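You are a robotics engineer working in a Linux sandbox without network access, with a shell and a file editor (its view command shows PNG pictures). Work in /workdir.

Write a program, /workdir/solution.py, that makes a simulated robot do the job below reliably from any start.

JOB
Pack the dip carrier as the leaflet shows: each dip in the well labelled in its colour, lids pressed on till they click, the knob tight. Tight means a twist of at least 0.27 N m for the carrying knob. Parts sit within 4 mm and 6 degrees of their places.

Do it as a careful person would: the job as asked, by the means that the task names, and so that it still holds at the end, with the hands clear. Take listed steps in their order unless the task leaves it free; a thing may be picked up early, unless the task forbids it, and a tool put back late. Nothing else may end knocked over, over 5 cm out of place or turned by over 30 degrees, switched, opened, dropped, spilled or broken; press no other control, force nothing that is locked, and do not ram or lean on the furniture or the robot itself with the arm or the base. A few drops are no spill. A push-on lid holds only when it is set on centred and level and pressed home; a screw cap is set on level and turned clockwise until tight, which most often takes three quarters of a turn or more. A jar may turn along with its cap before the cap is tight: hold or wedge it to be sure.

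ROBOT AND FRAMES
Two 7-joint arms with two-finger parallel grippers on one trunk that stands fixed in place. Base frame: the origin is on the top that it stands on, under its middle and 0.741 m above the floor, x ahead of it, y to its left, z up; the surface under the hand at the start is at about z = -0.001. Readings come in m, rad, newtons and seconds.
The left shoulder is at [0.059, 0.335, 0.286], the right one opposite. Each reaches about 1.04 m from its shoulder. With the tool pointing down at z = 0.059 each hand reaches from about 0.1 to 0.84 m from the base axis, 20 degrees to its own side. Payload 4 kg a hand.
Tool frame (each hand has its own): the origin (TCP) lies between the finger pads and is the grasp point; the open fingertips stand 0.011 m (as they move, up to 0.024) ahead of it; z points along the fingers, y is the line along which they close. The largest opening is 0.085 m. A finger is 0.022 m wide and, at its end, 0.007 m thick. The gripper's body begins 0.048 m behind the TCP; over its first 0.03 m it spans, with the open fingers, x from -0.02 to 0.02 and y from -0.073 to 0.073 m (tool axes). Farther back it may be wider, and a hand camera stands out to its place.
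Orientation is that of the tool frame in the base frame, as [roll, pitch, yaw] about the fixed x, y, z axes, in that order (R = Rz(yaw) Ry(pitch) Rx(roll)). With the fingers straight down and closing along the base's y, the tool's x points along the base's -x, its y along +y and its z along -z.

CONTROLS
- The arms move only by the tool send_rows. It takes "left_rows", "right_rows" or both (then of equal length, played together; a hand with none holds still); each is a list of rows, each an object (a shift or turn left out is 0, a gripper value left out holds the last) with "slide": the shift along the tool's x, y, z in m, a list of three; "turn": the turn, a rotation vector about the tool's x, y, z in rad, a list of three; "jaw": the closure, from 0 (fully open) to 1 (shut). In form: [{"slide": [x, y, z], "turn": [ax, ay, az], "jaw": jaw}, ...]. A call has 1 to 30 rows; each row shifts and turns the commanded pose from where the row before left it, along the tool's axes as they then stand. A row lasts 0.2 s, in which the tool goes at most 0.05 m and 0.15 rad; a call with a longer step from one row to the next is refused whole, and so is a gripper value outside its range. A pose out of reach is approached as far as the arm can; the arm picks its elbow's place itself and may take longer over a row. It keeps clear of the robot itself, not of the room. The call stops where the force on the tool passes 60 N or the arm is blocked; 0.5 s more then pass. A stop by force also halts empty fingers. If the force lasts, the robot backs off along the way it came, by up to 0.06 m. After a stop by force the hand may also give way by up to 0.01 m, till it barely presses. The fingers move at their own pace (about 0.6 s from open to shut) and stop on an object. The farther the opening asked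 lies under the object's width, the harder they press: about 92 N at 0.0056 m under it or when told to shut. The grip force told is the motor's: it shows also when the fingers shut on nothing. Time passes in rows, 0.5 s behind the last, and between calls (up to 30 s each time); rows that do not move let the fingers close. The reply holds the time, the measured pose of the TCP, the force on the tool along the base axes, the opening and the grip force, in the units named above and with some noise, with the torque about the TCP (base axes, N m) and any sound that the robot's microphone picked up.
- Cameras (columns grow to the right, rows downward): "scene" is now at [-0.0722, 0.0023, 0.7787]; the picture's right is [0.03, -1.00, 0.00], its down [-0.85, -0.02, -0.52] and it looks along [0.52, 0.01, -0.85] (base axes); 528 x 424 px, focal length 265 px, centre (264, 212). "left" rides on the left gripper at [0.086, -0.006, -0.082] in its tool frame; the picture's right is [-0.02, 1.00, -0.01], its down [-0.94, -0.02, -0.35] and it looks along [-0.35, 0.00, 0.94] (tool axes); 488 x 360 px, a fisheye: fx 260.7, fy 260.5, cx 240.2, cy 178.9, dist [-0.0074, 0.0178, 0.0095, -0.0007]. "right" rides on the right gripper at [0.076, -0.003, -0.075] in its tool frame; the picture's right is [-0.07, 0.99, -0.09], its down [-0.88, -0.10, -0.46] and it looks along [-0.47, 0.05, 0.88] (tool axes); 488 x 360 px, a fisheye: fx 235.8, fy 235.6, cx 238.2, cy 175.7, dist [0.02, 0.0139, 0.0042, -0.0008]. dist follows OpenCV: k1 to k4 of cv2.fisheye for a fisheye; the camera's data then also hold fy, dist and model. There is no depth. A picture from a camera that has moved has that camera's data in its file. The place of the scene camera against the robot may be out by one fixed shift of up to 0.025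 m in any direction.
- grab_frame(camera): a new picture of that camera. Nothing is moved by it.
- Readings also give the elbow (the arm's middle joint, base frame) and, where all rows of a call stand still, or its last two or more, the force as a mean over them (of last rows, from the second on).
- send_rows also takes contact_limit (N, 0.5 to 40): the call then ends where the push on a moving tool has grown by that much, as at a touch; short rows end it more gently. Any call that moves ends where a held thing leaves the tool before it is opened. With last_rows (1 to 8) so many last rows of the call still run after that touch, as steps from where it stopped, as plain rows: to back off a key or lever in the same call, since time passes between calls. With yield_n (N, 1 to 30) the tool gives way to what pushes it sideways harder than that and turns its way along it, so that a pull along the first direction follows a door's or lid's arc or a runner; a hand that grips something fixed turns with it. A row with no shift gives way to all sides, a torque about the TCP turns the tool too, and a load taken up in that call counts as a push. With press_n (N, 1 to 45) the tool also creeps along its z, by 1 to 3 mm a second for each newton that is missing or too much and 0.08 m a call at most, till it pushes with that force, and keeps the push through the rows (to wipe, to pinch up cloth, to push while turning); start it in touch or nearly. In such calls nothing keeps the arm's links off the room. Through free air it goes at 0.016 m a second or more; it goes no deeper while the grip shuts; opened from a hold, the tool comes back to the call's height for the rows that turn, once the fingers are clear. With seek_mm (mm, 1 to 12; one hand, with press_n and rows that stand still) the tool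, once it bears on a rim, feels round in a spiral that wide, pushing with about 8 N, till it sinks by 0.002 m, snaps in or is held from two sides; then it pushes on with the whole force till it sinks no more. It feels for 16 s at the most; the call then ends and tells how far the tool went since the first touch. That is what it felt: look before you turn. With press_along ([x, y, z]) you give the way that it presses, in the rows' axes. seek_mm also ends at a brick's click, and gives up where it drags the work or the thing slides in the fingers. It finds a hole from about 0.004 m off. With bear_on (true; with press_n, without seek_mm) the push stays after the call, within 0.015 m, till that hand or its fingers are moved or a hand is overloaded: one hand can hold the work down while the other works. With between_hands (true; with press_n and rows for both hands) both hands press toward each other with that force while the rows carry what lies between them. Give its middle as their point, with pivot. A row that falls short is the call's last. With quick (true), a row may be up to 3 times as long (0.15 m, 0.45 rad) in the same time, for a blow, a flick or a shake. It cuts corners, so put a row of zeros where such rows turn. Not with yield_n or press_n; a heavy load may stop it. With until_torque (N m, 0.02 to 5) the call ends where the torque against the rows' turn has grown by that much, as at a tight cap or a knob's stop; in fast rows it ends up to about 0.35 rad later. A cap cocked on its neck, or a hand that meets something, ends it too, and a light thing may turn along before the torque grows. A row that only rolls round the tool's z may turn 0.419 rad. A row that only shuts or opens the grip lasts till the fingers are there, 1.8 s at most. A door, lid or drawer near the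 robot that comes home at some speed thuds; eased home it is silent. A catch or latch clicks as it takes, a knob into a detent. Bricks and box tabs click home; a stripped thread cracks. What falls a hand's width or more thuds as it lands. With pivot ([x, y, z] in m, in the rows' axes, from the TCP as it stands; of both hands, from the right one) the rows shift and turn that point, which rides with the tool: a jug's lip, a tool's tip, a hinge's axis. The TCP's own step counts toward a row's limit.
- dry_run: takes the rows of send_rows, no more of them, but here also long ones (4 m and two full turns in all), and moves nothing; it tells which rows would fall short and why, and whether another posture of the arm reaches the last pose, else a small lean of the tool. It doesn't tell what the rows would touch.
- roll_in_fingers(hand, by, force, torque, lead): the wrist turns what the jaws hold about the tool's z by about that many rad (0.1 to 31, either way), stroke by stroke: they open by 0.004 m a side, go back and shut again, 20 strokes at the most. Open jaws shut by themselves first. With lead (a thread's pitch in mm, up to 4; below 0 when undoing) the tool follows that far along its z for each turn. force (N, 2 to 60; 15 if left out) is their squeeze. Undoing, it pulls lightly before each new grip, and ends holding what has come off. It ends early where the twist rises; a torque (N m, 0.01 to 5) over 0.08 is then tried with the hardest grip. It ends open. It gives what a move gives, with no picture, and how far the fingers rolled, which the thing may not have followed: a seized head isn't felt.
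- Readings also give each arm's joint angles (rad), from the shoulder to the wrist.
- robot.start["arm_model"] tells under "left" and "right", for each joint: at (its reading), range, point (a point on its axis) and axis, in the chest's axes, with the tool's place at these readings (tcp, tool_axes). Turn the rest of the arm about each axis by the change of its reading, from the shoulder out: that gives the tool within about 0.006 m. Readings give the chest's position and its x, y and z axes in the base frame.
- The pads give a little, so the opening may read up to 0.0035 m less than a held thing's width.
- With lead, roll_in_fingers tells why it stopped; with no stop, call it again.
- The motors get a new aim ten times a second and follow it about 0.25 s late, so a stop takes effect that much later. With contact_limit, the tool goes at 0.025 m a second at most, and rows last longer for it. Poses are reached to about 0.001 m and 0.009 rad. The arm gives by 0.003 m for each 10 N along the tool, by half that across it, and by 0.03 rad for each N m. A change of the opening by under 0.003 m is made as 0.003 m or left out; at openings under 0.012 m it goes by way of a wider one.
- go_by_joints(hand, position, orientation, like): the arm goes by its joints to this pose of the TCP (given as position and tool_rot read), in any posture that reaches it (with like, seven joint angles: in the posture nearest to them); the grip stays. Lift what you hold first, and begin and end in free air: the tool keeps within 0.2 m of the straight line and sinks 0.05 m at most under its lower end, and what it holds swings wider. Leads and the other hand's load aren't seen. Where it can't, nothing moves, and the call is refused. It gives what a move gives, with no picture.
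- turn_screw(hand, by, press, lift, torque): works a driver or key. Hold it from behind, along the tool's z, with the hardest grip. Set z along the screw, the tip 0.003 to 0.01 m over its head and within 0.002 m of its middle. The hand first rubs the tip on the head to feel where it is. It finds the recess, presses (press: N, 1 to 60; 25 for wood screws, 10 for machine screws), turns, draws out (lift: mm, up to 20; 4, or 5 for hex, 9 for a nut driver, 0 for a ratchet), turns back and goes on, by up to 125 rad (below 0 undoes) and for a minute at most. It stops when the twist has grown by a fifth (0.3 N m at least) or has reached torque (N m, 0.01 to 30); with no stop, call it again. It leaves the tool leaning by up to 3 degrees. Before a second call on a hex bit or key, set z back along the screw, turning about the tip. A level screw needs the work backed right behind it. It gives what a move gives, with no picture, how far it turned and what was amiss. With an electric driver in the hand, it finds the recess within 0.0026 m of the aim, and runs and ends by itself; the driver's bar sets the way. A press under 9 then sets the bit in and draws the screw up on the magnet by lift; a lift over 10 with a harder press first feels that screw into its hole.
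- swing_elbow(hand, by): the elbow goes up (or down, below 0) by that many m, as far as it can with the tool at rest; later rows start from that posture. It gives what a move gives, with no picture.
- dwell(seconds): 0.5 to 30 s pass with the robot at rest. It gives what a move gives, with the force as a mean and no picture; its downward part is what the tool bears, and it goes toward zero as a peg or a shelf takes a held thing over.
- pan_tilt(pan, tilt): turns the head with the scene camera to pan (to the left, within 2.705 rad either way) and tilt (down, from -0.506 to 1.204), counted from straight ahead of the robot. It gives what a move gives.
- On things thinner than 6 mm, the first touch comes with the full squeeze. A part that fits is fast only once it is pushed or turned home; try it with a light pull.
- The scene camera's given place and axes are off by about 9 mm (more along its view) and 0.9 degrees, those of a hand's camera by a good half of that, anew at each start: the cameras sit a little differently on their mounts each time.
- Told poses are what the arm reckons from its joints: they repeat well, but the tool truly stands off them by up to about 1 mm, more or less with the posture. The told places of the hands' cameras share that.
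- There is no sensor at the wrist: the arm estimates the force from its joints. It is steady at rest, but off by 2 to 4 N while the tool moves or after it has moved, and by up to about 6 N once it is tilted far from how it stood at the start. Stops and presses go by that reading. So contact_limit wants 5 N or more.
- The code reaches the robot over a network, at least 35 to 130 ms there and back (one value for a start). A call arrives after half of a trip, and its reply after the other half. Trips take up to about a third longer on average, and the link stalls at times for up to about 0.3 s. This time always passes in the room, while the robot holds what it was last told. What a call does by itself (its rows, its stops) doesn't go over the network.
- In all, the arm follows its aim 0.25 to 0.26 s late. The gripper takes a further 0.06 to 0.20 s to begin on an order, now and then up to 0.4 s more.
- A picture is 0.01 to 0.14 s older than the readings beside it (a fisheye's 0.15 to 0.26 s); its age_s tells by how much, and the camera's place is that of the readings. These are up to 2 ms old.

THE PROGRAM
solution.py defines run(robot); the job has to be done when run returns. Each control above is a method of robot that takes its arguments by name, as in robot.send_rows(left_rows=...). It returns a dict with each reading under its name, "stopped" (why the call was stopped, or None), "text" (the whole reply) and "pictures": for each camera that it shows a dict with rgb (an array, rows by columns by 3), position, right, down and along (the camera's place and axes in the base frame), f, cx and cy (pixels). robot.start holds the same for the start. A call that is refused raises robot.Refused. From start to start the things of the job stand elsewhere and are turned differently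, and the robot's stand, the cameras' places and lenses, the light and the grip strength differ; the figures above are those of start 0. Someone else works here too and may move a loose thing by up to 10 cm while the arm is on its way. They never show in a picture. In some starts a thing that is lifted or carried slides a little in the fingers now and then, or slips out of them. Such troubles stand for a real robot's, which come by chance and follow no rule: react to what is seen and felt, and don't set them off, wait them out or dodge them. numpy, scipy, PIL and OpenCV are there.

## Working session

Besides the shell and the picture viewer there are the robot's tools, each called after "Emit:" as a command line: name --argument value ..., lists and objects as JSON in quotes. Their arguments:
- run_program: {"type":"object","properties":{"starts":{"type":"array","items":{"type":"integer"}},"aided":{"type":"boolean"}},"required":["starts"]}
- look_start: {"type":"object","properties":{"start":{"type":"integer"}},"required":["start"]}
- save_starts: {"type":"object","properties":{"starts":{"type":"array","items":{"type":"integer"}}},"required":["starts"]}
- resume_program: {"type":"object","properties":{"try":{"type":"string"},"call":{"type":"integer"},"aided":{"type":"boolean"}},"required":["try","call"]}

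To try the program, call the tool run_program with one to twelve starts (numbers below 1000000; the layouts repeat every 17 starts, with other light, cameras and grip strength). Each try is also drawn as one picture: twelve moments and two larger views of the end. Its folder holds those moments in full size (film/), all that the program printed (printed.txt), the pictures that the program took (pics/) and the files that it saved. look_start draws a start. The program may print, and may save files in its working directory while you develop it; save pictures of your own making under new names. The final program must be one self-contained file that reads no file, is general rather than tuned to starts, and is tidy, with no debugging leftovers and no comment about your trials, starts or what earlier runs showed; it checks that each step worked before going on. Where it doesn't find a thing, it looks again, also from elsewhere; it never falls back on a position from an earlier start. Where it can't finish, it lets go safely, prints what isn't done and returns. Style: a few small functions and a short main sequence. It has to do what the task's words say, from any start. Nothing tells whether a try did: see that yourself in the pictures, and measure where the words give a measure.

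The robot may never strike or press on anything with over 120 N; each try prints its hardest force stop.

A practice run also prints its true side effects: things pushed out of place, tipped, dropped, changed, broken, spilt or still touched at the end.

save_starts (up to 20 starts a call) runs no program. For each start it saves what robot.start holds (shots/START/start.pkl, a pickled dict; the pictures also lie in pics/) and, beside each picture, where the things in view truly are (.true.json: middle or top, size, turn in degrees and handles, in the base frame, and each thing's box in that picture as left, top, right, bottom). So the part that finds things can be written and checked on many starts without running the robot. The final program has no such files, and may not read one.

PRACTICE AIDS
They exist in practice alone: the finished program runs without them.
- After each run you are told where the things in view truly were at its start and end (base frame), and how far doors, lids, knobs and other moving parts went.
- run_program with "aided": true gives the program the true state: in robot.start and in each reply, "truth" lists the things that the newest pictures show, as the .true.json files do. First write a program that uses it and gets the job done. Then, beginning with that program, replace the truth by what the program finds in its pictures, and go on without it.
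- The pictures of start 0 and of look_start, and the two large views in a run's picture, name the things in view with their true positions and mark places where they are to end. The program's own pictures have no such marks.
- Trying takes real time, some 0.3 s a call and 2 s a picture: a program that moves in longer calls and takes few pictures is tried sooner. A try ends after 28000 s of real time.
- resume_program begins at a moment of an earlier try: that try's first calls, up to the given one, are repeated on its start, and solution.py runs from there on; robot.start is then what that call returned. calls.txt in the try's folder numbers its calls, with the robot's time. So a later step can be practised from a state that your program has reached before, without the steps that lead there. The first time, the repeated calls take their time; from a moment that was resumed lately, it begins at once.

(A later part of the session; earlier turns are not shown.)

```bash
cd /workdir && ls && wc -l src/* && cat build.sh inj.sh && cat src/a_base.py src/b_vision.py
```

```text
build.sh
dev
inj.sh
lg.sh
lgs.sh
pics
runs
shots
solution.py
src
start0
tools_truth.py
  234 src/a_base.py
  326 src/b_vision.py
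  157 src/c_arm.py
  145 src/d_plan.py
  150 src/e_find.py
  374 src/f_job.py
 1386 total
cd /workdir; cat src/a_base.py src/b_vision.py src/c_arm.py src/d_plan.py src/e_find.py src/f_job.py $1 > solution.py; python3 -c "import solution"; wc -l solution.py
cd /workdir; (cat dev/spy.py; echo "SEED=$1; FLIP=${5:-0}; DROPS={'lid':$2,'keeper disc':$3,'knob':$4}"; cat dev/inject.py) > /tmp/inj.py; sh build.sh /tmp/inj.py
"""Pack the dip carrier: dips into their wells, lids on, keeper disc on the stud, knob tight.

Every part is round, so each is found and measured by fitting circles to the edges that the hand cameras see.
Lengths are in metres, for a set of nominal size; the set's real size is measured on the carrier.
"""
from contextlib import suppress
from dataclasses import dataclass, field, replace
from functools import partial
from itertools import product

import cv2
import numpy as np
from numpy.lib.stride_tricks import sliding_window_view
from scipy.ndimage import gaussian_filter1d
from scipy.optimize import least_squares, linear_sum_assignment
from scipy.spatial.transform import Rotation

UP = np.array([0.0, 0.0, 1.0])
FINGERS_DOWN = np.diag([1.0, -1.0, -1.0])
UPPER_ARM, FOREARM, WRIST_TO_TCP = 0.421, 0.314, 0.31
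HAND_CAMERA = np.array([0.08, 0.0, -0.08])
FULL_OPENING = 0.085
FINGERTIP_POINTS = 6  # the first ones of hand_points
IMPOSSIBLE = 100.0  # the cost of a pose that cannot be taken
FAINT_EDGE = 0.03   # a step in log brightness that is about as large as the grain

# The carrier; heights count from its top face.
CARRIER_RADIUS, CARRIER_THICKNESS = 0.1195, 0.019
WELL_CIRCLE, WELL_RADIUS, LABEL_CIRCLE = 0.0705, 0.0217, 0.1075
COLLAR_TOP, STUD_TOP = 0.027, 0.0562
THREAD_LEAD = 0.00125 / (2 * np.pi)  # per radian
TIGHT_TORQUE = 0.45  # the 0.27 N m asked for, with room for the error of the reading
WELLS = range(6)
ATTEMPTS = 10  # for each part

# The bench, from the middle of the layout.
BOARD_DISTANCE, BOARD_THICKNESS = 0.28, 0.01
ROOM_BEHIND, ROOM_ASIDE = 0.34, 0.72  # short of the walls


@dataclass(eq=False)
class Kind:
    """The shape of a part. Depths count down from the middle of its top."""
    name: str
    radius: float
    height: float
    grip_radius: float
    grip_depth: float    # where the pads touch it
    finger_depth: float  # how far down the fingertips may go
    squeeze: float       # how far under its width the jaws are sent
    seat: float          # its top above the carrier when it has been set on
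    entry: float         # the last stretch down to its seat, which is gone by feel
    clarity: float       # the share of its contours that a picture usually shows
    contours: tuple      # each is the envelope of some rings (radius, depth); inner edges have negative radii
    tilts: tuple = ((0, 1), (0.3, 6), (0.6, 12), (0.9, 16))  # how far it may lean after a fall, and how many ways to try


POT = Kind("dip", 0.0244, 0.0350, 0.0242, 0.001, 0.0150, 0.0009, 0.0224, 0.020, 0.56, (
    [(0.0241, 0.0009), (0.0245, 0.0022)], [(0.0241, 0.0009), (0.0245, 0.0022), (0.018, 0.035)],
    [(-0.0227, 0.0006), (-0.0227, 0.0045)]))
LID = Kind("lid", 0.0273, 0.0098, 0.0272, 0.004, 0.0085, 0.0030, 0.0272, 0.012, 0.42, (
    [(0.0275, 0.0034), (0.0267, 0.0015)], [(0.0267, 0.0015), (0.0275, 0.0034), (0.0273, 0.0095)],
    [(0.0246, 0.004)], [(0.0247, 0.0095)]))
DISC = Kind("keeper disc", 0.0535, 0.0157, 0.0146, 0.005, 0.0100, 0.0035, 0.0423, 0.036, 0.65, (
    [(0.0538, 0.0123), (0.0535, 0.0157)], [(0.0147, 0.0003)], [(0.0041, 0.0)]), ((0, 1), (0.17, 6), (0.34, 12), (0.52, 18)))
KNOB = Kind("knob", 0.0186, 0.0392, 0.0183, 0.011, 0.0260, 0.0035, 0.0892, 0.012, 0.62, (
    [(0.018, 0.0032), (0.0148, 0.0), (0.018, 0.014), (0.0115, 0.039)], [(0.0148, 0.0)]), ((0, 1), (0.3, 6), (0.6, 12)))
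UPTURNED_KNOB = replace(KNOB, grip_radius=0.0116, grip_depth=0.007, finger_depth=0.016, clarity=0.5, contours=(
    [(0.0185, 0.03), (0.0185, 0.0245), (0.0185, 0.036), (0.0117, 0.0)], [(0.0117, 0.0)], [(0.0047, 0.0)]))
TOPPLED_KNOB = replace(KNOB, clarity=0.45, tilts=((0.9, 18), (1.25, 24), (1.57, 24), (1.9, 24), (2.25, 18)))
KNOB_PROFILE = [(0.0148, 0.0), (0.0185, 0.0032), (0.0185, 0.015), (0.012, 0.021), (0.012, 0.0392)]
KINDS = POT, LID, DISC, KNOB  # in the leaflet's order
SHAPES = {POT: [POT], LID: [LID], DISC: [DISC], KNOB: [KNOB, UPTURNED_KNOB, TOPPLED_KNOB]}  # a lid looks alike either way up


class Setback(Exception):
    """A step did not work."""


class Slip(Setback):
    """The fingers lost touch with what they held."""


# ---------------------------------------------------------------- geometry

def rot(vector):
    return Rotation.from_rotvec(vector).as_matrix()


def turn_between(a, b):
    """The rotation vector, in the axes a, that turns them into the axes b."""
    return Rotation.from_matrix(a.T @ b).as_rotvec()


def wrap(angle):
    return (angle + np.pi) % (2 * np.pi) - np.pi


def level(angle):
    """The level unit vector(s) at this bearing."""
    return np.stack([np.cos(angle), np.sin(angle), np.zeros_like(angle)], -1)


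def bearing(vector):
    return np.arctan2(vector[..., 1], vector[..., 0])


def norm(vector):
    return np.linalg.norm(vector, axis=-1)


def tilt_to(axis):
    """The smallest rotation that takes the vertical to this axis."""
    hinge = np.cross(UP, axis)
    return rot(hinge / (norm(hinge) + 1e-12) * np.arctan2(norm(hinge), axis[2]))


def fingertip(opening):
    """How far the fingertips stand ahead of the TCP: they swing on parallel links."""
    return 0.0248 - 0.052 + np.sqrt(0.052 ** 2 - (opening / 2 - 0.0085) ** 2)


@dataclass(eq=False)
class Part:
    shape: Kind
    scale: float
    top: np.ndarray
    axis: np.ndarray = field(default_factory=UP.copy)
    support: float = 0.0       # how well the pictures bore it out
    colour: np.ndarray = None
    well: int = None           # where a dip or a lid belongs
    beside: tuple = ()         # what else was seen next to it, as upright cylinders

    @property
    def kind(self):
        return KNOB if self.shape in SHAPES[KNOB] else self.shape

    @property
    def width(self):
        return 2 * self.shape.grip_radius * self.scale

    @property
    def bottom(self):
        return self.top - self.kind.height * self.scale * self.axis

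    @property
    def toppled(self):
        return self.shape is TOPPLED_KNOB

    def cylinders(self):
        """Upright cylinders (x, y, top, radius) round its gripped and its widest stretch."""
        rings = (self.width / 2, 0.0), np.multiply(self.shape.contours[0][0], self.scale)
        return [(*(self.top - depth * self.axis + radius * norm(self.axis[:2]) * UP), radius) for radius, depth in rings]

    def cuts_into(self, other):
        points = ring((self.top + self.bottom - other.top - other.bottom) / 2, 0.3 * self.width, self.axis, 12)[0]
        inside = (abs(points @ other.axis) < other.kind.height / 2 - 0.003) & (norm(np.cross(points, other.axis)) < 0.45 * other.width)
        return inside.any()

    def overlaps(self, other):
        return self.cuts_into(other) or other.cuts_into(self) or self.kind is other.kind and norm(self.top - other.top) < 0.015


@dataclass
class Carrier:
    centre: np.ndarray
    yaw: float
    scale: float

    def aligned(self, yaw):
        """The same carrier with its wells counted from the one nearest to this bearing."""
        return replace(self, yaw=yaw + wrap(6 * (self.yaw - yaw)) / 6)

    def outward(self, well):
        return level(self.yaw + well * np.pi / 3)

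    def point(self, well=None, height=0.0):
        """A point over the middle of a well, or over the stud."""
        aside = 0.0 if well is None else WELL_CIRCLE * self.outward(well)
        return self.centre + self.scale * (aside + height * UP)


@dataclass
class Hold:
    """Where a point and an axis through it lie in the tool's frame."""
    offset: np.ndarray
    axis: np.ndarray

    @staticmethod
    def leaning(offset, lean):
        """A positive lean lifts the camera's side of the hand."""
        return Hold(np.array(offset, float), np.array([np.sin(lean), 0.0, -np.cos(lean)]))

    @staticmethod
    def found(part, position, axes):
        return Hold((part.top - position) @ axes, part.axis @ axes)

    @staticmethod
    def grasping(part, lean):
        """The deepest grip on a part that keeps the fingertips' lower corners off what lies under them."""
        shape, shift = part.shape, 0.0 if part.toppled else -0.008 * np.sin(lean)
        room = (shape.finger_depth - shape.grip_depth) * part.scale - (0.011 - abs(shift)) * abs(np.sin(lean))
        hold = Hold.leaning([shift, 0, fingertip(part.width) - min(0.011, room / np.cos(lean))], lean)
        return replace(hold, offset=hold.offset + shape.grip_depth * part.scale * hold.axis)

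    def pose(self, point, heading, axis=UP):
        """The tool pose(s) that bring the held point and axis there, with the camera toward the heading(s)."""
        axes = tilt_to(axis) @ rot(np.multiply.outer(heading, UP)) @ tilt_to(FINGERS_DOWN @ self.axis).T @ FINGERS_DOWN
        return point - axes @ self.offset, axes


def gripper_pieces(opening):
    """The corners of the convex pieces of the gripper that its camera can see, in the tool's frame."""
    tip, half = fingertip(opening), opening / 2
    pad = [(0.012, half - 0.001, tip), (0.012, half + 0.009, tip), (0.012, half + 0.017, tip - 0.022),
           (0.012, half - 0.001, tip - 0.04), (0.012, half + 0.02, tip - 0.04)]
    links = [(0.02, half, tip - 0.04), (0.02, half + 0.033, tip - 0.04), (0.02, 0.073, -0.06), (0.02, 0.012, -0.06)]
    body = [(0.02, 0.045, -0.054), (0.04, 0.02, -0.056), (0.04, 0.0, -0.056), (0.04, 0.0, -0.09), (0.04, 0.045, -0.09)]
    return [np.array([(end * x, side * y, z) for x, y, z in piece for end in (-1, 1)])
            for piece in (pad, links, body) for side in (-1, 1)]


def hand_points(opening):
    """Points on the outside of the fingers, their links, the gripper's body and the camera, in the tool's frame."""
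    tip, half = fingertip(opening), opening / 2
    fingers = [(x * wide, side * (half + out), tip - back)
               for wide, out, back in [(0.011, 0.007, 0), (0.011, 0.015, 0.022), (0.02, 0.033, 0.045)]
               for x in (-1, 0, 1) for side in (-1, 1)]
    links = [(x, y, -0.048) for x in (-0.02, 0.02) for y in (-0.073, 0.073)]
    body = [(*0.045 * level(a)[:2], z) for a in np.arange(8) * np.pi / 4 for z in (-0.055, -0.18, -WRIST_TO_TCP)]
    camera = [(x, y, z) for x, z in [(0.06, -0.066), (0.102, -0.07), (0.102, -0.115)] for y in (-0.048, -0.016, 0.016, 0.048)]
    return np.array(fingers + links + body + camera)


# ---------------------------------------------------------------- seeing

class View:
    """A picture of a hand's fisheye camera, and where points of the room fall in it."""

    def __init__(self, picture, arm):
        self.arm, self.picture = arm, picture
        self.rgb = picture["rgb"].astype(np.float32)
        self.tone = np.log(self.rgb + 30)  # shows edges as strongly in the shade as in the light
        self.free = np.zeros(self.rgb.shape[:2], np.float32)
        self.free[4:-4, 4:-4] = 1
        position, axes = arm.pose
        for piece in gripper_pieces(arm.read("grip_width")):
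            self.cover(position + piece @ axes.T)

    @property
    def camera(self):
        """The camera's place and axes, corrected for how it really sits on its mount."""
        axes = np.transpose([self.picture[name] for name in ("right", "down", "along")])
        return self.picture["position"] + axes @ self.arm.mount[:3], axes @ rot(self.arm.mount[3:])

    @property
    def eye(self):
        return self.picture["position"]

    def project(self, points):
        (place, axes), lens = self.camera, self.picture
        rays = (points - place) @ axes
        aside = norm(rays[..., :2]) + 1e-12
        angle = np.arctan2(aside, rays[..., 2])
        bent = angle * np.polyval([*lens["dist"][::-1], 1], np.minimum(angle, 1.5) ** 2)
        return rays[..., :2] * (bent / aside)[..., None] * (lens["f"], lens["fy"]) + (lens["cx"], lens["cy"])

    def cover(self, points):
        """Disregard what lies behind a convex body."""
        cv2.fillConvexPoly(self.free, cv2.convexHull(self.project(points).round().astype(np.int32)), 0)

    def explain(self, outlines):
        """Disregard the edges along known outlines."""
        for points, _ in outlines:
            contours = (16 * self.project(points)).astype(np.int32).reshape(-1, 48, 2)
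            cv2.polylines(self.free, list(contours), True, 0, 2, shift=4)

    def trace(self, outline):
        """An outline's pixels, and the unit normals there."""
        points, tangents = outline
        pixels, ahead = self.project(np.stack([points, points + 1e-4 * tangents]))
        normals = (ahead - pixels)[:, ::-1] * (1, -1)
        return pixels, normals / norm(normals)[:, None]

    def edges(self, pixels, normals, reach):
        """At each half pixel along each normal: how clear an edge of that direction is there, and its exact offset."""
        across, along = np.arange(-reach - 1.5, reach + 1.6, 0.5), np.arange(-3, 4)
        offsets = across[:, None] * normals[:, None, None] + along[:, None, None] * (normals[:, None, None, ::-1] * (1, -1))
        patches = sample(self.tone, pixels[:, None, None] + offsets)
        steps = norm((patches[:, :, 4:] - patches[:, :, :-4]).mean(1))
        askew = norm((patches[:, 2:, 3:-3] - patches[:, :-2, 3:-3]).mean(1))
        before, step, after = steps[:, :-2], steps[:, 1:-1], steps[:, 2:]
        clear = step ** 2 / (step ** 2 + (3 * askew) ** 2 + FAINT_EDGE * step + 1e-9) * (step >= before) * (step > after)
        exact = across[3:-3] + 0.25 * (after - before) / np.maximum(2 * step - before - after, 1e-6)
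        return clear * sample(self.free, pixels[:, None] + offsets[:, 3, 3:-3]), exact

    def support(self, outline):
        """The share of an outline's free part that has an edge under it."""
        pixels, normals = self.trace(outline)
        clear, offsets = self.edges(pixels, normals, 2)
        found = (clear * np.exp(-offsets ** 2)).max(1)
        return found.sum() / max(sample(self.free, pixels).sum(), 0.4 * len(pixels))


def sample(image, pixels):
    """The image's values at any array of pixel positions."""
    rows = pixels.reshape(len(pixels), -1, 2).astype(np.float32)
    values = cv2.remap(image, rows, None, cv2.INTER_LINEAR, borderMode=cv2.BORDER_REPLICATE)
    return values.reshape(pixels.shape[:-1] + image.shape[2:])


def ring(centre, radius, axis=UP, count=48):
    """An outline: points of a circle, and the tangents there."""
    outward = level(np.arange(count) * 2 * np.pi / count) @ tilt_to(axis).T
    return np.array([centre + radius * outward, np.cross(axis, outward)])


def level_grid(middle, half, pitch):
    steps = np.arange(-half, half, pitch)
    return middle + np.stack(np.meshgrid(steps, steps, 0.0), -1)[:, :, 0]


def edge_field(views, grid):
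    """The edges on a level grid as doubled angles, so that light-to-dark counts as dark-to-light; and how often it is seen."""
    edges, seen = 0, 0
    for view in views:
        pixels = view.project(grid)
        tone, free = cv2.GaussianBlur(sample(view.tone, pixels), (0, 0), 0.7), sample(view.free, pixels)
        slope = np.gradient(tone, axis=1) + 1j * np.gradient(tone, axis=0)
        edges = edges + free * (slope ** 2).sum(-1) / ((abs(slope) ** 2).sum(-1) + (FAINT_EDGE / 2) ** 2)
        seen = seen + free
    return edges, seen


def ring_scores(edges, seen, radius):
    """For each cell of an edge field: how well (up to 1) a ring of this radius, in cells, shows round it."""
    steps = np.arange(-int(radius) - 3, int(radius) + 4)
    spokes = steps + 1j * steps[:, None]
    band = np.exp(-(abs(spokes) - radius) ** 2)
    wanted = band * np.exp(2j * np.angle(spokes))
    gather = partial(cv2.filter2D, ddepth=-1, borderType=cv2.BORDER_CONSTANT)
    found = gather(edges.real.copy(), kernel=wanted.real) + gather(edges.imag.copy(), kernel=wanted.imag)
    return found / (gather(seen, kernel=band) + 0.3 * band.sum())


def fit(views, outline, guess, spread, reach):
    """Adjust numbers, within about their spread, till outline(numbers, view) lies on edges within `reach` pixels."""
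    numbers, spread = np.array(guess, float), np.array(spread)
    scattered = np.random.default_rng(0).normal(size=(150, len(numbers))) * np.linspace(0, 1.2, 150)[:, None]
    for tries, blurs in ((scattered, (2.5, 1.5, 1.0, 0.7)), (0.3 * scattered[::3], (1.0, 0.7)), (scattered[:1], (0.7,))):
        evidence = []
        for view in views:
            pixels, normals = view.trace(outline(numbers, view))
            moved = np.array([view.project(outline(numbers + nudge, view)[0]) for nudge in np.diag(0.01 * spread)])
            evidence.append((100 * ((moved - pixels) * normals).sum(2).T, *view.edges(pixels, normals, reach)))
        numbers = numbers + spread * settle(tries, (guess - numbers) / spread, blurs, *map(np.concatenate, zip(*evidence)))
    return numbers


def settle(tries, home, blurs, slopes, clear, offsets):
    """Let many trial changes be drawn to the edges near them, and weakly toward home. Returns the best of them."""
    count, size = slopes.shape
    squares = (slopes[:, :, None] * slopes[:, None]).reshape(count, -1)
    for blur in blurs:
        near, pull = (gaussian_filter1d(each, 2 * blur, mode="constant") * 5 * blur for each in (clear, clear * offsets))
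        for _ in range(4):
            cells = np.arange(count), np.clip(np.rint(2 * tries @ slopes.T).astype(int) + near.shape[1] // 2, 0, near.shape[1] - 1)
            trust = 1 / (near[cells] + 0.5) / (2 * blur) ** 2
            stiffness = ((trust * near[cells]) @ squares).reshape(-1, size, size) + np.eye(size)
            tries = np.linalg.solve(stiffness, ((trust * pull[cells]) @ slopes + home)[..., None])[..., 0]
    return tries[np.argmax(near[cells].sum(1) - 0.5 * norm(tries - home) ** 2)]


def spot_carrier(views, middle, half, scales=(0.94, 0.97, 1.0, 1.03, 1.06, 1.09, 1.12)):
    """The best match for a rim round six wells near a place, with its score."""
    pitch = 0.003
    grid = level_grid(middle, half + 0.14, pitch)
    edges, seen = edge_field(views, grid)
    yaws = np.radians(np.arange(0, 360, 1.5)).reshape(6, -1)
    found = []
    for scale in scales:
        rims, wells = (ring_scores(edges, seen, radius * scale / pitch) for radius in (CARRIER_RADIUS, WELL_RADIUS))
        rows, columns = np.unravel_index(np.argsort(-rims, None)[:200], rims.shape)
        cells = np.stack([columns, rows], 1)[:, None, None] + level(yaws)[..., :2] * WELL_CIRCLE * scale / pitch
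        scores = (rims[rows, columns][:, None] + sample(wells, cells).mean(1)) / 2
        place, yaw = np.unravel_index(scores.argmax(), scores.shape)
        found.append((scores.max(), Carrier(grid[rows[place], columns[place]], yaws[0, yaw], scale)))
    return max(found, key=lambda each: each[0])


def carrier_outline(carrier, wells=WELLS):
    rings = [ring(carrier.point(well), WELL_RADIUS * carrier.scale, count=24) for well in wells]
    return np.concatenate([ring(carrier.centre, CARRIER_RADIUS * carrier.scale, count=96), *rings], 1)


def calibrate(views, carrier):
    """Find how a camera sits on its hand, and with it the carrier. Returns None if the views disagree."""
    def outline(numbers, view):
        view.arm.mount = numbers[5:]
        return carrier_outline(Carrier(numbers[:3], *numbers[3:5]))

    def misses(numbers):
        gaps = [view.project(outline(numbers, view)[0]) - pixels for view, pixels in zip(views, spotted)]
        return np.append(np.array(gaps)[:, ::12], (numbers - guess) / spread)

    spotted = []
    for view in views:
        seen = spot_carrier([view], carrier.centre, 0.02, carrier.scale + np.arange(-4, 5) * 0.025)[1]
        spotted.append(view.project(carrier_outline(seen.aligned(carrier.yaw))[0]))
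    guess = np.array([*carrier.centre, carrier.yaw, carrier.scale, 0, 0, 0, 0, 0, 0])
    spread = np.array([0.02, 0.02, 0.01, 0.1, 0.05] + [0.005] * 3 + [0.015] * 3)
    rough = least_squares(misses, guess, x_scale=spread, loss="soft_l1").x
    numbers = fit(views, outline, rough, [0.001] * 3 + [0.01] * 2 + [0.001] * 3 + [0.004] * 3, 8)
    agreed = min(view.support(outline(numbers, view)) for view in views) > 0.45
    return Carrier(numbers[:3], *numbers[3:5]) if agreed else None


def part_outline(part, eye):
    """A part's contours as seen from a place."""
    if part.toppled:
        return side_outline(part, eye - part.top)
    outward, tangents = ring(0, 1, part.axis)
    contours, sight = [], eye - part.top
    for contour in part.shape.contours:
        radii, depths = np.transpose(contour) * part.scale
        seen = np.argmax((radii - (outward @ sight)[:, None]) / abs(sight @ part.axis + depths), 1)
        contours.append([part.top + radii[seen, None] * outward - depths[seen, None] * part.axis, tangents])
    return np.concatenate(contours, 1)


def side_outline(knob, sight):
    """The contour of a knob from its side: half round its top, down one flank, half round its foot, up the other."""
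    radii, depths = np.transpose(KNOB_PROFILE) * knob.scale
    angle, depth = (np.interp(np.arange(48)[:, None] + 0.5, [0, 10, 24, 34, 48], values)
                    for values in (np.pi * np.array([0, 1, 1, 2, 2]), depths[[0, 0, -1, -1, 0]]))
    flank = np.cross(knob.axis, sight) / norm(np.cross(knob.axis, sight))
    bulge = np.cross(knob.axis, flank) * np.sign(sight @ knob.axis + depth)
    points = knob.top - depth * knob.axis + np.interp(depth, depths, radii) * (np.cos(angle) * flank + np.sin(angle) * bulge)
    tangents = np.roll(points, -1, 0) - np.roll(points, 1, 0)
    return np.array([points, tangents / norm(tangents)[:, None]])


def rim_support(part, view):
    return view.support(part_outline(part, view.eye)[:, :48])


def pooled(supports):
    """The mean of the three best views, less if only one of several shows much."""
    best = np.sort(supports)[-3:]
    return min(best.sum() / max(np.count_nonzero(best), 1), 1.4 * best[-2:].min())


def whole_support(part, views):
    return pooled([view.support(part_outline(part, view.eye)) for view in views])


def fit_part(views, part, spread=(0.003, 0.003, 0.003, 0.2, 0.2), axes=np.eye(3), reach=12):
    """A part shifted along three axes and tilted about the first two onto its edges."""
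    def moved(numbers):
        return replace(part, top=part.top + axes @ numbers[:3], axis=rot(axes[:, :2] @ numbers[3:]) @ part.axis)

    found = moved(fit(views, lambda numbers, view: part_outline(moved(numbers), view.eye), np.zeros(5), spread, reach))
    return replace(found, support=pooled([rim_support(found, view) for view in views]))


def fit_carrier(view, carrier, wells):
    """A carrier slid and turned onto the edges of its rim and its empty wells, or None if it isn't there."""
    def moved(numbers):
        return Carrier(carrier.centre + numbers[:3], carrier.yaw + numbers[3], carrier.scale)

    spread = 0.004, 0.004, 0.0005, 0.04
    found = moved(fit([view], lambda numbers, _: carrier_outline(moved(numbers), wells), np.zeros(4), spread, 20))
    return found if view.support(carrier_outline(found, wells)) > 0.35 else None


def spot_standing(views, shape, scale, bottoms, half, count):
    """The likeliest places of upright parts round any of some points, and standing as high as these."""
    pitch, (radius, depth) = 0.0015, np.multiply(shape.contours[0][0], scale)
    grids = np.array([level_grid(bottom + (shape.height * scale - depth) * UP, half, pitch) for bottom in bottoms])
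    scores = np.array([ring_scores(*edge_field(views, grid), radius / pitch) for grid in grids])
    for _ in range(count):
        place = grids[np.unravel_index(scores.argmax(), scores.shape)]
        scores[norm((grids - place)[..., :2]) < radius] = -1
        yield Part(shape, scale, place + depth * UP)


def spot_askew(views, shape, scale, floor, half):
    """For each of many ways in which a fallen part may lean, its likeliest place round a point of the table."""
    pitch = 0.0015
    grid = level_grid(floor, half, pitch)
    edges = np.array([edge_field(views, grid + height * UP)[0] for height in np.arange(0, 0.1, pitch)], np.complex64)
    for tilt, count in shape.tilts:
        for axis in ring(np.cos(tilt) * UP, np.sin(tilt), count=count)[0]:
            points, tangents = part_outline(Part(shape, scale, np.zeros(3), axis), UP)[:, :48]
            cells = np.rint((points - points.min(0)) / pitch).astype(int)[:, ::-1]
            windows = sliding_window_view(edges, edges.shape - cells.max(0))
            wanted = np.complex64(-np.exp(-2j * bearing(tangents)))
            scores = sum(windows[tuple(cell)] * way for cell, way in zip(cells, wanted)).real
            layer, row, column = np.unravel_index(scores.argmax(), scores.shape)
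            yield Part(shape, scale, grid[row, column] + layer * pitch * UP - points.min(0), axis)


def colour_at(views, points):
    """The colour of a patch, from its most vivid pixels: those without glare, shadow or lettering."""
    pixels = [view.project(points) for view in views]
    colours = np.concatenate([sample(view.rgb, each)[sample(view.free, each) == 1] for view, each in zip(views, pixels)])
    if len(colours) < 20:
        return np.full(3, np.nan)
    return np.median(colours[np.argsort(-np.ptp(colours, axis=1))[:len(colours) // 4]], 0)


def label_colours(views, carrier):
    patch = level_grid(np.zeros(3), 1, 0.1) * (0.006, 0.021, 0) + (LABEL_CIRCLE, 0, 0)
    turns = [rot(bearing(carrier.outward(well)) * UP) for well in WELLS]
    return np.array([colour_at(views, carrier.centre + carrier.scale * patch @ turn.T) for turn in turns])


def dip_colour(views, pot):
    return colour_at(views, level_grid(pot.top - 0.0045 * pot.axis, 0.011, 0.001))


def colour_gaps(colours, others):
    """How unlike each of some colours is to each of some others. Paleness counts only where it is near to white."""
    def traits(rgb):
        hue, saturation, value = cv2.cvtColor(np.float32([rgb]) + 1, cv2.COLOR_RGB2HSV)[0].T
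        return 3 * np.minimum(saturation, 0.5)[:, None] * level(1.5 * wrap(np.radians(hue))) + 1.2 * np.log(value)[:, None] * UP

    return np.nan_to_num(norm(traits(colours)[:, None] - traits(others)) ** 2)


def board_shares(views, points):
    """For each point, the share of the views in which it looks blue, and the share in which it looks green."""
    blues = greens = seen = 0
    for view in views:
        pixels = view.project(points)
        (red, green, blue), free = np.moveaxis(sample(view.tone, pixels), -1, 0), sample(view.free, pixels)
        blues = blues + free * (blue > red + 0.12) * (blue > green)
        greens = greens + free * (green > red + 0.12) * (green > blue + 0.08)
        seen = seen + free
    return np.array([blues, greens]) / np.maximum(seen, 1)


def toward_blue_board(views, middle):
    """The level direction across the layout from the green board to the blue one."""
    sides = level(np.radians(np.arange(0, 360, 2)))
    board = level_grid(np.array([BOARD_DISTANCE, 0, 0]), 0.14, 0.01).reshape(-1, 3)
    points = middle + board[:, :1] * sides[:, None] + board[:, 1:2] * np.cross(UP, sides)[:, None]
    blues, greens = board_shares(views, points).mean(2)
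    return sides[np.argmax(gaussian_filter1d(blues + np.roll(greens, len(sides) // 2), 3, mode="wrap"))]


def ledge_beside(views, part, table):
    """Cylinders for a board's edge that would be in the fingers' way round a part that lies flat on the table."""
    if part.axis[2] < 0.995 or part.bottom[2] > table + BOARD_THICKNESS / 2:
        return []
    middle = np.append(part.top[:2], table + BOARD_THICKNESS)
    points = np.concatenate([ring(middle, part.width / 2 + gap)[0] for gap in (0.005, 0.013)])
    return [(*point, 0.004) for point in points[board_shares(views, points).sum(0) > 0.4]]
```

```bash
cd /workdir && cat src/c_arm.py src/d_plan.py
```

```text
# ---------------------------------------------------------------- moving one arm

class Arm:
    """One arm with its gripper and camera. `aim` is the pose that the rows have commanded so far."""

    def __init__(self, robot, side):
        self.robot, self.side, self.reply = robot, side, robot.start
        self.shoulder = np.add(robot.start["chest position"], robot.start["arm_model"][side]["point"][1])
        self.sense = robot.start["arm_model"][side]["axis"][0][2]  # which way the first and the last joint count
        self.aim = self.pose
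        self.mount = np.zeros(6)  # shift and turn of the camera against its told place
        self.heard = ""
        self.parked = False

    def read(self, name):
        return self.reply[f"{self.side}_{name}"]

    @property
    def pose(self):
        return np.array(self.read("position")), Rotation.from_euler("xyz", self.read("tool_rot")).as_matrix()

    def picture(self):
        return View(self.listen(self.robot.grab_frame(camera=self.side))["pictures"][self.side], self)

    def listen(self, reply):
        self.heard += " ".join(line for line in reply["text"].splitlines() if line.startswith("heard"))
        return reply

    def check(self, reply):
        """Take a move's reply. Returns whether a limit that was asked for ended it; any other stop is a setback."""
        self.reply = self.listen(reply)
        stop = reply["stopped"] or next((line for line in reply["text"].splitlines() if "out of reach" in line), None)
        if stop and "asked" not in stop:
            self.aim = self.pose
            raise (Slip if "left the tool" in stop else Setback)(stop)
        return bool(stop)

    def send(self, rows, **options):
        return any(self.check(self.robot.send_rows(**{f"{self.side}_rows": rows[first:first + 30]}, **options))
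                   for first in range(0, len(rows), 30))

    def follow(self, poses, opening=None, settle=False, **options):
        """Go through poses, one row each; `settle` lets the arm come to rest, as for a picture."""
        rows = [{"slide": (a[1].T @ (b[0] - a[0])).tolist(), "turn": turn_between(a[1], b[1]).tolist()}
                for a, b in zip([self.aim] + poses, poses)]
        if opening is not None:
            rows[0]["jaw"] = max(0.0, 1 - opening / FULL_OPENING)
        self.aim = poses[-1]
        stopped = self.send(rows + [{}] * 2 * settle, **options)
        if settle and not stopped:
            (told, told_axes), (real, real_axes) = self.aim, self.pose
            trust = 1.0 if norm(real - told) > 0.003 else 0.3
            self.aim = told + trust * (real - told), told_axes @ rot(0.2 * turn_between(told_axes, real_axes))
        return stopped

    def line(self, position, axes=None, step=0.03, **options):
        start, start_axes = self.aim
        turn = np.zeros(3) if axes is None else turn_between(start_axes, axes)
        count = int(max(norm(position - start) / step, norm(turn) / 0.14)) + 1
        shares = np.arange(1, count + 1) / count
        return self.follow([(start + t * (position - start), start_axes @ rot(t * turn)) for t in shares], **options)

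    def rise(self, by, **options):
        return self.line(self.aim[0] + by * UP, **options)

    def roll(self, by, **options):
        """Turn the hand about its own axis."""
        (position, axes), angles = self.aim, np.linspace(0, by, int(abs(by) / 0.14) + 2)
        stopped = self.follow([(position, axes @ rot(angle * UP)) for angle in angles[1:]], **options)
        if stopped:
            self.aim = self.pose
        return stopped

    def feel(self, by, force=6.0, step=0.003, way=-UP):
        """Go on until something is touched. Returns how far the tool really went."""
        (start, axes), told = self.aim, self.pose[0]
        if self.line(start + by * way, step=step, contact_limit=force):
            self.aim = start + (self.pose[0] - start) @ way * way, axes
        return (self.pose[0] - told) @ way

    def jaws(self, opening):
        self.send([{"jaw": float(np.clip(1 - opening / FULL_OPENING, 0, 1))}, {}])

    def release(self, opening):
        """Open the jaws; parting from a thing may stop the first attempt."""
        for _ in range(2):
            with suppress(Setback):
                return self.jaws(opening)

    def steady(self, name):
        """The mean of a reading over a moment at rest."""
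        values = []
        for _ in range(3):
            with suppress(Slip):
                self.send([{}])
            values.append(self.read(name))
        return np.mean(values, 0)

    def holds_something(self):
        return self.steady("gripper_force") > 0.8

    def back_off(self, by):
        """Rise with nothing held; parting from a thing that both fingers touched may stop the first attempt."""
        goal = np.append(self.aim[0][:2], self.pose[0][2] + by)
        for _ in range(2):
            with suppress(Setback):
                return self.line(goal, step=0.012)

    def polar(self, position, axes):
        """A pose as the wrist's distance and bearing from the shoulder, the TCP's height, the wrist's twist, the lean."""
        wrist = position - WRIST_TO_TCP * axes[..., 2] - self.shoulder
        upright = Rotation.from_matrix(axes @ FINGERS_DOWN)
        heading = 2 * np.arctan2(*upright.as_quat()[..., 2:].T)
        lean = (Rotation.from_rotvec(np.multiply.outer(-heading, UP)) * upright).as_rotvec()
        return np.array([norm(wrist[..., :2]), bearing(wrist), position[..., 2], wrap(heading - bearing(wrist)), *lean.T[:2]])

    def from_polar(self, distance, azimuth, height, twist, *lean):
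        axes = rot((azimuth + twist) * UP) @ rot([*lean, 0]) @ FINGERS_DOWN
        position = self.shoulder + distance * level(azimuth) + WRIST_TO_TCP * axes[:, 2]
        return np.append(position[:2], height), axes

    def arc(self, pose, height):
        """Poses that lead up to a height, round the shoulder and down to a pose, never through the wrist's end stop."""
        start, end = self.polar(*self.aim), self.polar(*pose)
        twist = self.sense * self.read("joint angles")[6]
        start[3] = twist + wrap(start[3] - twist) if abs(start[3]) > 2.6 else start[3]
        stations = np.array([start, start, end, end])
        stations[1:3, 2] = np.maximum(stations[1:3, 2], height)
        above = stations[1:3, 2] + WRIST_TO_TCP - self.shoulder[2]
        stations[1:3, 0] = np.minimum(stations[1:3, 0], np.sqrt(0.722 ** 2 - above ** 2))
        poses = []
        for a, b in zip(stations, stations[1:]):
            out, round_, up, twist, *lean = b - a
            way = norm([out, round_ * max(a[0], b[0]), up]) + WRIST_TO_TCP * (
                norm(lean) + abs(round_ + twist) * max(norm(a[4:]), norm(b[4:])))
            count = int(np.ceil(max(way / 0.04, (np.hypot(round_ + twist, norm(lean))) / 0.125) - 1e-6))
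            poses += [self.from_polar(*(a + (b - a) * (i + 1) / count)) for i in range(count)]
        return poses or [pose]

    def sweep(self, poses, opening=None):
        """Follow a long way in stretches, between which the elbow is brought up again: it tends to sag aside."""
        for first in range(0, len(poses), 10):
            joints, (position, axes) = self.read("joint angles"), self.aim
            if abs(joints[2]) > 0.5 and position[2] > 0.115:
                upright = [float(self.sense * self.polar(position, axes)[1]), joints[1], 0.0, *joints[3:]]
                self.check(self.robot.go_by_joints(hand=self.side, position=position.tolist(), like=upright,
                                                   orientation=Rotation.from_matrix(axes).as_euler("xyz").tolist()))
            self.follow(poses[first:first + 10], opening, settle=first + 10 >= len(poses))

    def elbow(self, wrist):
        """Where the raised elbow stands for some places of the wrist."""
        reach = norm(wrist - self.shoulder)
        slope = np.arcsin((wrist - self.shoulder)[:, 2] / reach)
        slope += np.arccos(np.clip((UPPER_ARM ** 2 + reach ** 2 - FOREARM ** 2) / (2 * UPPER_ARM * reach), -1, 1))
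        return self.shoulder + UPPER_ARM * (np.cos(slope)[:, None] * level(bearing(wrist - self.shoulder)) + np.outer(np.sin(slope), UP))


# ---------------------------------------------------------------- the bench and the ways over it

@dataclass
class Stance:
    """An arm's way to stand at a point."""
    arm: Arm
    hold: Hold
    heading: float
    cost: float

    def pose(self, point, axis=UP):
        if self.cost >= IMPOSSIBLE:
            raise Setback(f"the {self.arm.side} arm cannot get to a place")
        return self.hold.pose(point, self.heading, axis)


class Bench:
    """What is known of the things on the bench, and collision-free moves among them."""

    def __init__(self, robot):
        self.arms = [Arm(robot, "left"), Arm(robot, "right")]
        self.carrier = None
        self.labels = None  # the colour of each well's label
        self.middle = None  # the middle of the layout, on the table between the two boards
        self.back = None    # the level direction from there toward the leaflet
        self.boards = {}    # for each kind of part, the middle of the board that it is laid out on
        self.homes = []     # the parts as they were laid out
        self.loose = []
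        self.packed = []
        self.surveys = 0

    @property
    def table(self):
        return self.carrier.point(None, -CARRIER_THICKNESS)[2]

    def is_sunk(self, part):
        """Whether a part would reach into the table or the carrier."""
        carrier = self.carrier
        points = np.concatenate([ring(end, 0.7 * part.kind.radius, part.axis)[0] for end in (part.top, part.bottom)])
        apart = [norm((points - carrier.point(well))[:, :2]) / carrier.scale for well in (None, *WELLS)]
        on_carrier = (apart[0] < CARRIER_RADIUS - 0.004) & (np.min(apart[1:], 0) > WELL_RADIUS)
        return any(points[:, 2] < np.where(on_carrier, carrier.centre[2], self.table) - 0.006)

    def nearest(self, point):
        return min(self.arms, key=lambda arm: norm(arm.shoulder - point) + 0.15 * arm.parked)

    def seat(self, part):
        return self.carrier.point(part.well, part.kind.seat)

    def vacant(self, kind):
        """The wells that still lack a part of this kind; None stands for the stud."""
        taken = [part.well for part in self.packed if part.kind is kind]
        return [well for well in (WELLS if kind in (POT, LID) else [None]) if well not in taken]

    def stock(self, kind):
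        return [part for part in self.loose if part.kind is kind]

    def missing(self, kind):
        return len(self.vacant(kind)) - len(self.stock(kind))

    def note_carrier(self, carrier):
        self.carrier = carrier
        for part in self.packed:
            part.top = self.seat(part)

    def other(self, arm):
        return self.arms[arm is self.arms[0]]

    def obstacles(self, arm, target):
        """Upright cylinders as rows of x, y, top and radius: the robot, the carrier, and all parts but those at the target."""
        carrier, other = self.carrier, self.other(arm)
        rows = [(0, 0, 1, 0.07), (*arm.shoulder, 0.05), (*other.shoulder[:2], 1, 0.1)] + [(*other.aim[0][:2], 1, 0.1)] * other.parked
        rows += [(*carrier.point(None, top), radius * carrier.scale)
                 for top, radius in ((0, CARRIER_RADIUS), (COLLAR_TOP, 0.011), (STUD_TOP, 0.006))]
        for part in self.loose + self.packed:
            rows += part.cylinders() if norm((part.top - target)[:2]) > 0.01 else part.beside
        return np.array(rows)

    def clearance(self, arm, positions, axes, opening, target):
        """For each tool pose, the room toward things on the bench, and toward the leaning leaflet and the walls."""
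        points = positions[:, None] + hand_points(opening) @ np.swapaxes(axes, 1, 2)
        things = self.obstacles(arm, target)
        apart = points[:, :, None] - things[:, :3]
        room = np.maximum(norm(apart[..., :2]) - things[:, 3], apart[..., 2]).min((1, 2))
        room = np.minimum(room, points[:, FINGERTIP_POINTS:, 2].min(1) - self.table - BOARD_THICKNESS)
        elbows = arm.elbow(positions - WRIST_TO_TCP * axes[..., 2])[:, None] + ring(0, 0.05, count=8)[0]
        points = np.concatenate([points, elbows], 1) - self.middle
        aside, behind = abs(points @ np.cross(UP, self.back)), points @ self.back
        limit = np.minimum(0.158 + 0.53 * points[..., 2] + np.clip(aside - 0.26, 0, 0.06), ROOM_BEHIND)
        return room, np.minimum(limit - behind, ROOM_ASIDE - aside).min(1)

    def stance(self, arm, hold, point, axis=UP, opening=FULL_OPENING, twist=None, penalty=lambda *pose: 0):
        """The heading at which an arm stands best at a point: within reach, clear, near a wished twist, at low penalty."""
        headings = np.arange(48) * np.pi / 24
        positions, axes = hold.pose(point, headings, axis)
        wrists = positions - WRIST_TO_TCP * axes[..., 2]
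        reach, straightness = norm(wrists - arm.shoulder), ((wrists - arm.elbow(wrists)) * axes[..., 2]).sum(1) / FOREARM
        distance, azimuth, _, twists, *_ = arm.polar(positions, axes)
        room, room_around = self.clearance(arm, positions, axes, opening, point)
        cost = (0.15 * twists ** 2 if twist is None else abs(twists - twist)) + 3 * abs(hold.axis[0])
        cost += norm(axes[:, :2, 2]) + 15 * abs(axes[:, 2, 1]) + penalty(positions, axes)
        cost += 300 * np.maximum(0.012 - room, 0) + 20 * (room < 0) + 100 * np.maximum(0.03 - room_around, 0)
        cost += 40 * np.maximum(0.28 - reach, 0) + 40 * np.maximum(reach - 0.69, 0) + 20 * np.maximum(0.22 - distance, 0)
        cost += IMPOSSIBLE * ((reach < 0.255) | (reach > 0.712) | (distance < 0.12) | (abs(azimuth) > 2.2) | (abs(twists) > 2.5))
        cost += IMPOSSIBLE * ((room < -0.008) | (room_around < -0.01) | (straightness < np.cos(1.9)))
        return Stance(arm, hold, headings[cost.argmin()], cost.min())

    def travel(self, arm, pose, opening=None, height=0.15):
        """Take a hand to a pose by way of a height, or higher where that is needed to pass the leaflet."""
        if not self.other(arm).parked:
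            self.park(self.other(arm))
        arm.parked = False
        for extra in (0, 0.04, 0.08, 0.14):
            path = arm.arc(pose, height + extra)
            _, room = self.clearance(arm, *map(np.array, zip(arm.aim, *path)), FULL_OPENING, pose[0])
            if room.min() >= min(0.02, room[0], room[-1]):
                break
        arm.sweep(path, opening)

    def park(self, arm):
        """Fold an arm high up, and swing it as far from the carrier as the room to either side allows."""
        centre = self.carrier.centre
        azimuths = bearing(centre - arm.shoulder) + np.outer([-1, 1], np.linspace(0, 2.4, 17))
        poses = [arm.from_polar(0.23, azimuth, 0.4, 0, 0, 0) for azimuth in azimuths.ravel()]
        positions, axes = map(np.array, zip(*poses))
        room = np.minimum(*self.clearance(arm, positions, axes, FULL_OPENING, centre))
        barred = np.minimum.accumulate(room.reshape(2, -1), 1).ravel() < min(0.02, room[0] - 0.005)
        apart = norm((positions - centre)[:, :2]) + 0.3 * norm((positions - self.other(arm).shoulder)[:, :2])
        arm.sweep(arm.arc(poses[np.argmax(apart + 4 * np.minimum(room, 0.06) - IMPOSSIBLE * barred)], 0.26))
        arm.parked = True

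    def look(self, arm, point, offset, lean=0.0, twist=None, opening=FULL_OPENING, earlier=()):
        """Take a picture with a point at an offset in the tool's frame, from another place than some earlier ones."""
        def crowding(positions, axes):
            return sum(100 * np.maximum(0.1 - norm(positions + axes @ HAND_CAMERA - view.eye), 0) for view in earlier)

        leans = lean + np.array([0, 0.15, -0.15, 0.3, -0.3, 0.45, -0.45, 0.6, -0.6, -0.8])
        stances = [self.stance(arm, Hold.leaning(offset, each), point, twist=twist, penalty=crowding) for each in leans]
        costs = [s.cost - 4 * abs(np.sin(each)) + 6 * abs(each - lean) for s, each in zip(stances, leans)]
        pose = stances[np.argmin(costs)].pose(point)
        near = norm(pose[0] - arm.aim[0]) < 0.12 and norm(turn_between(arm.aim[1], pose[1])) < 0.5
        self.travel(arm, pose, opening, 0.12 if near else 0.15)
        return arm.picture()
```

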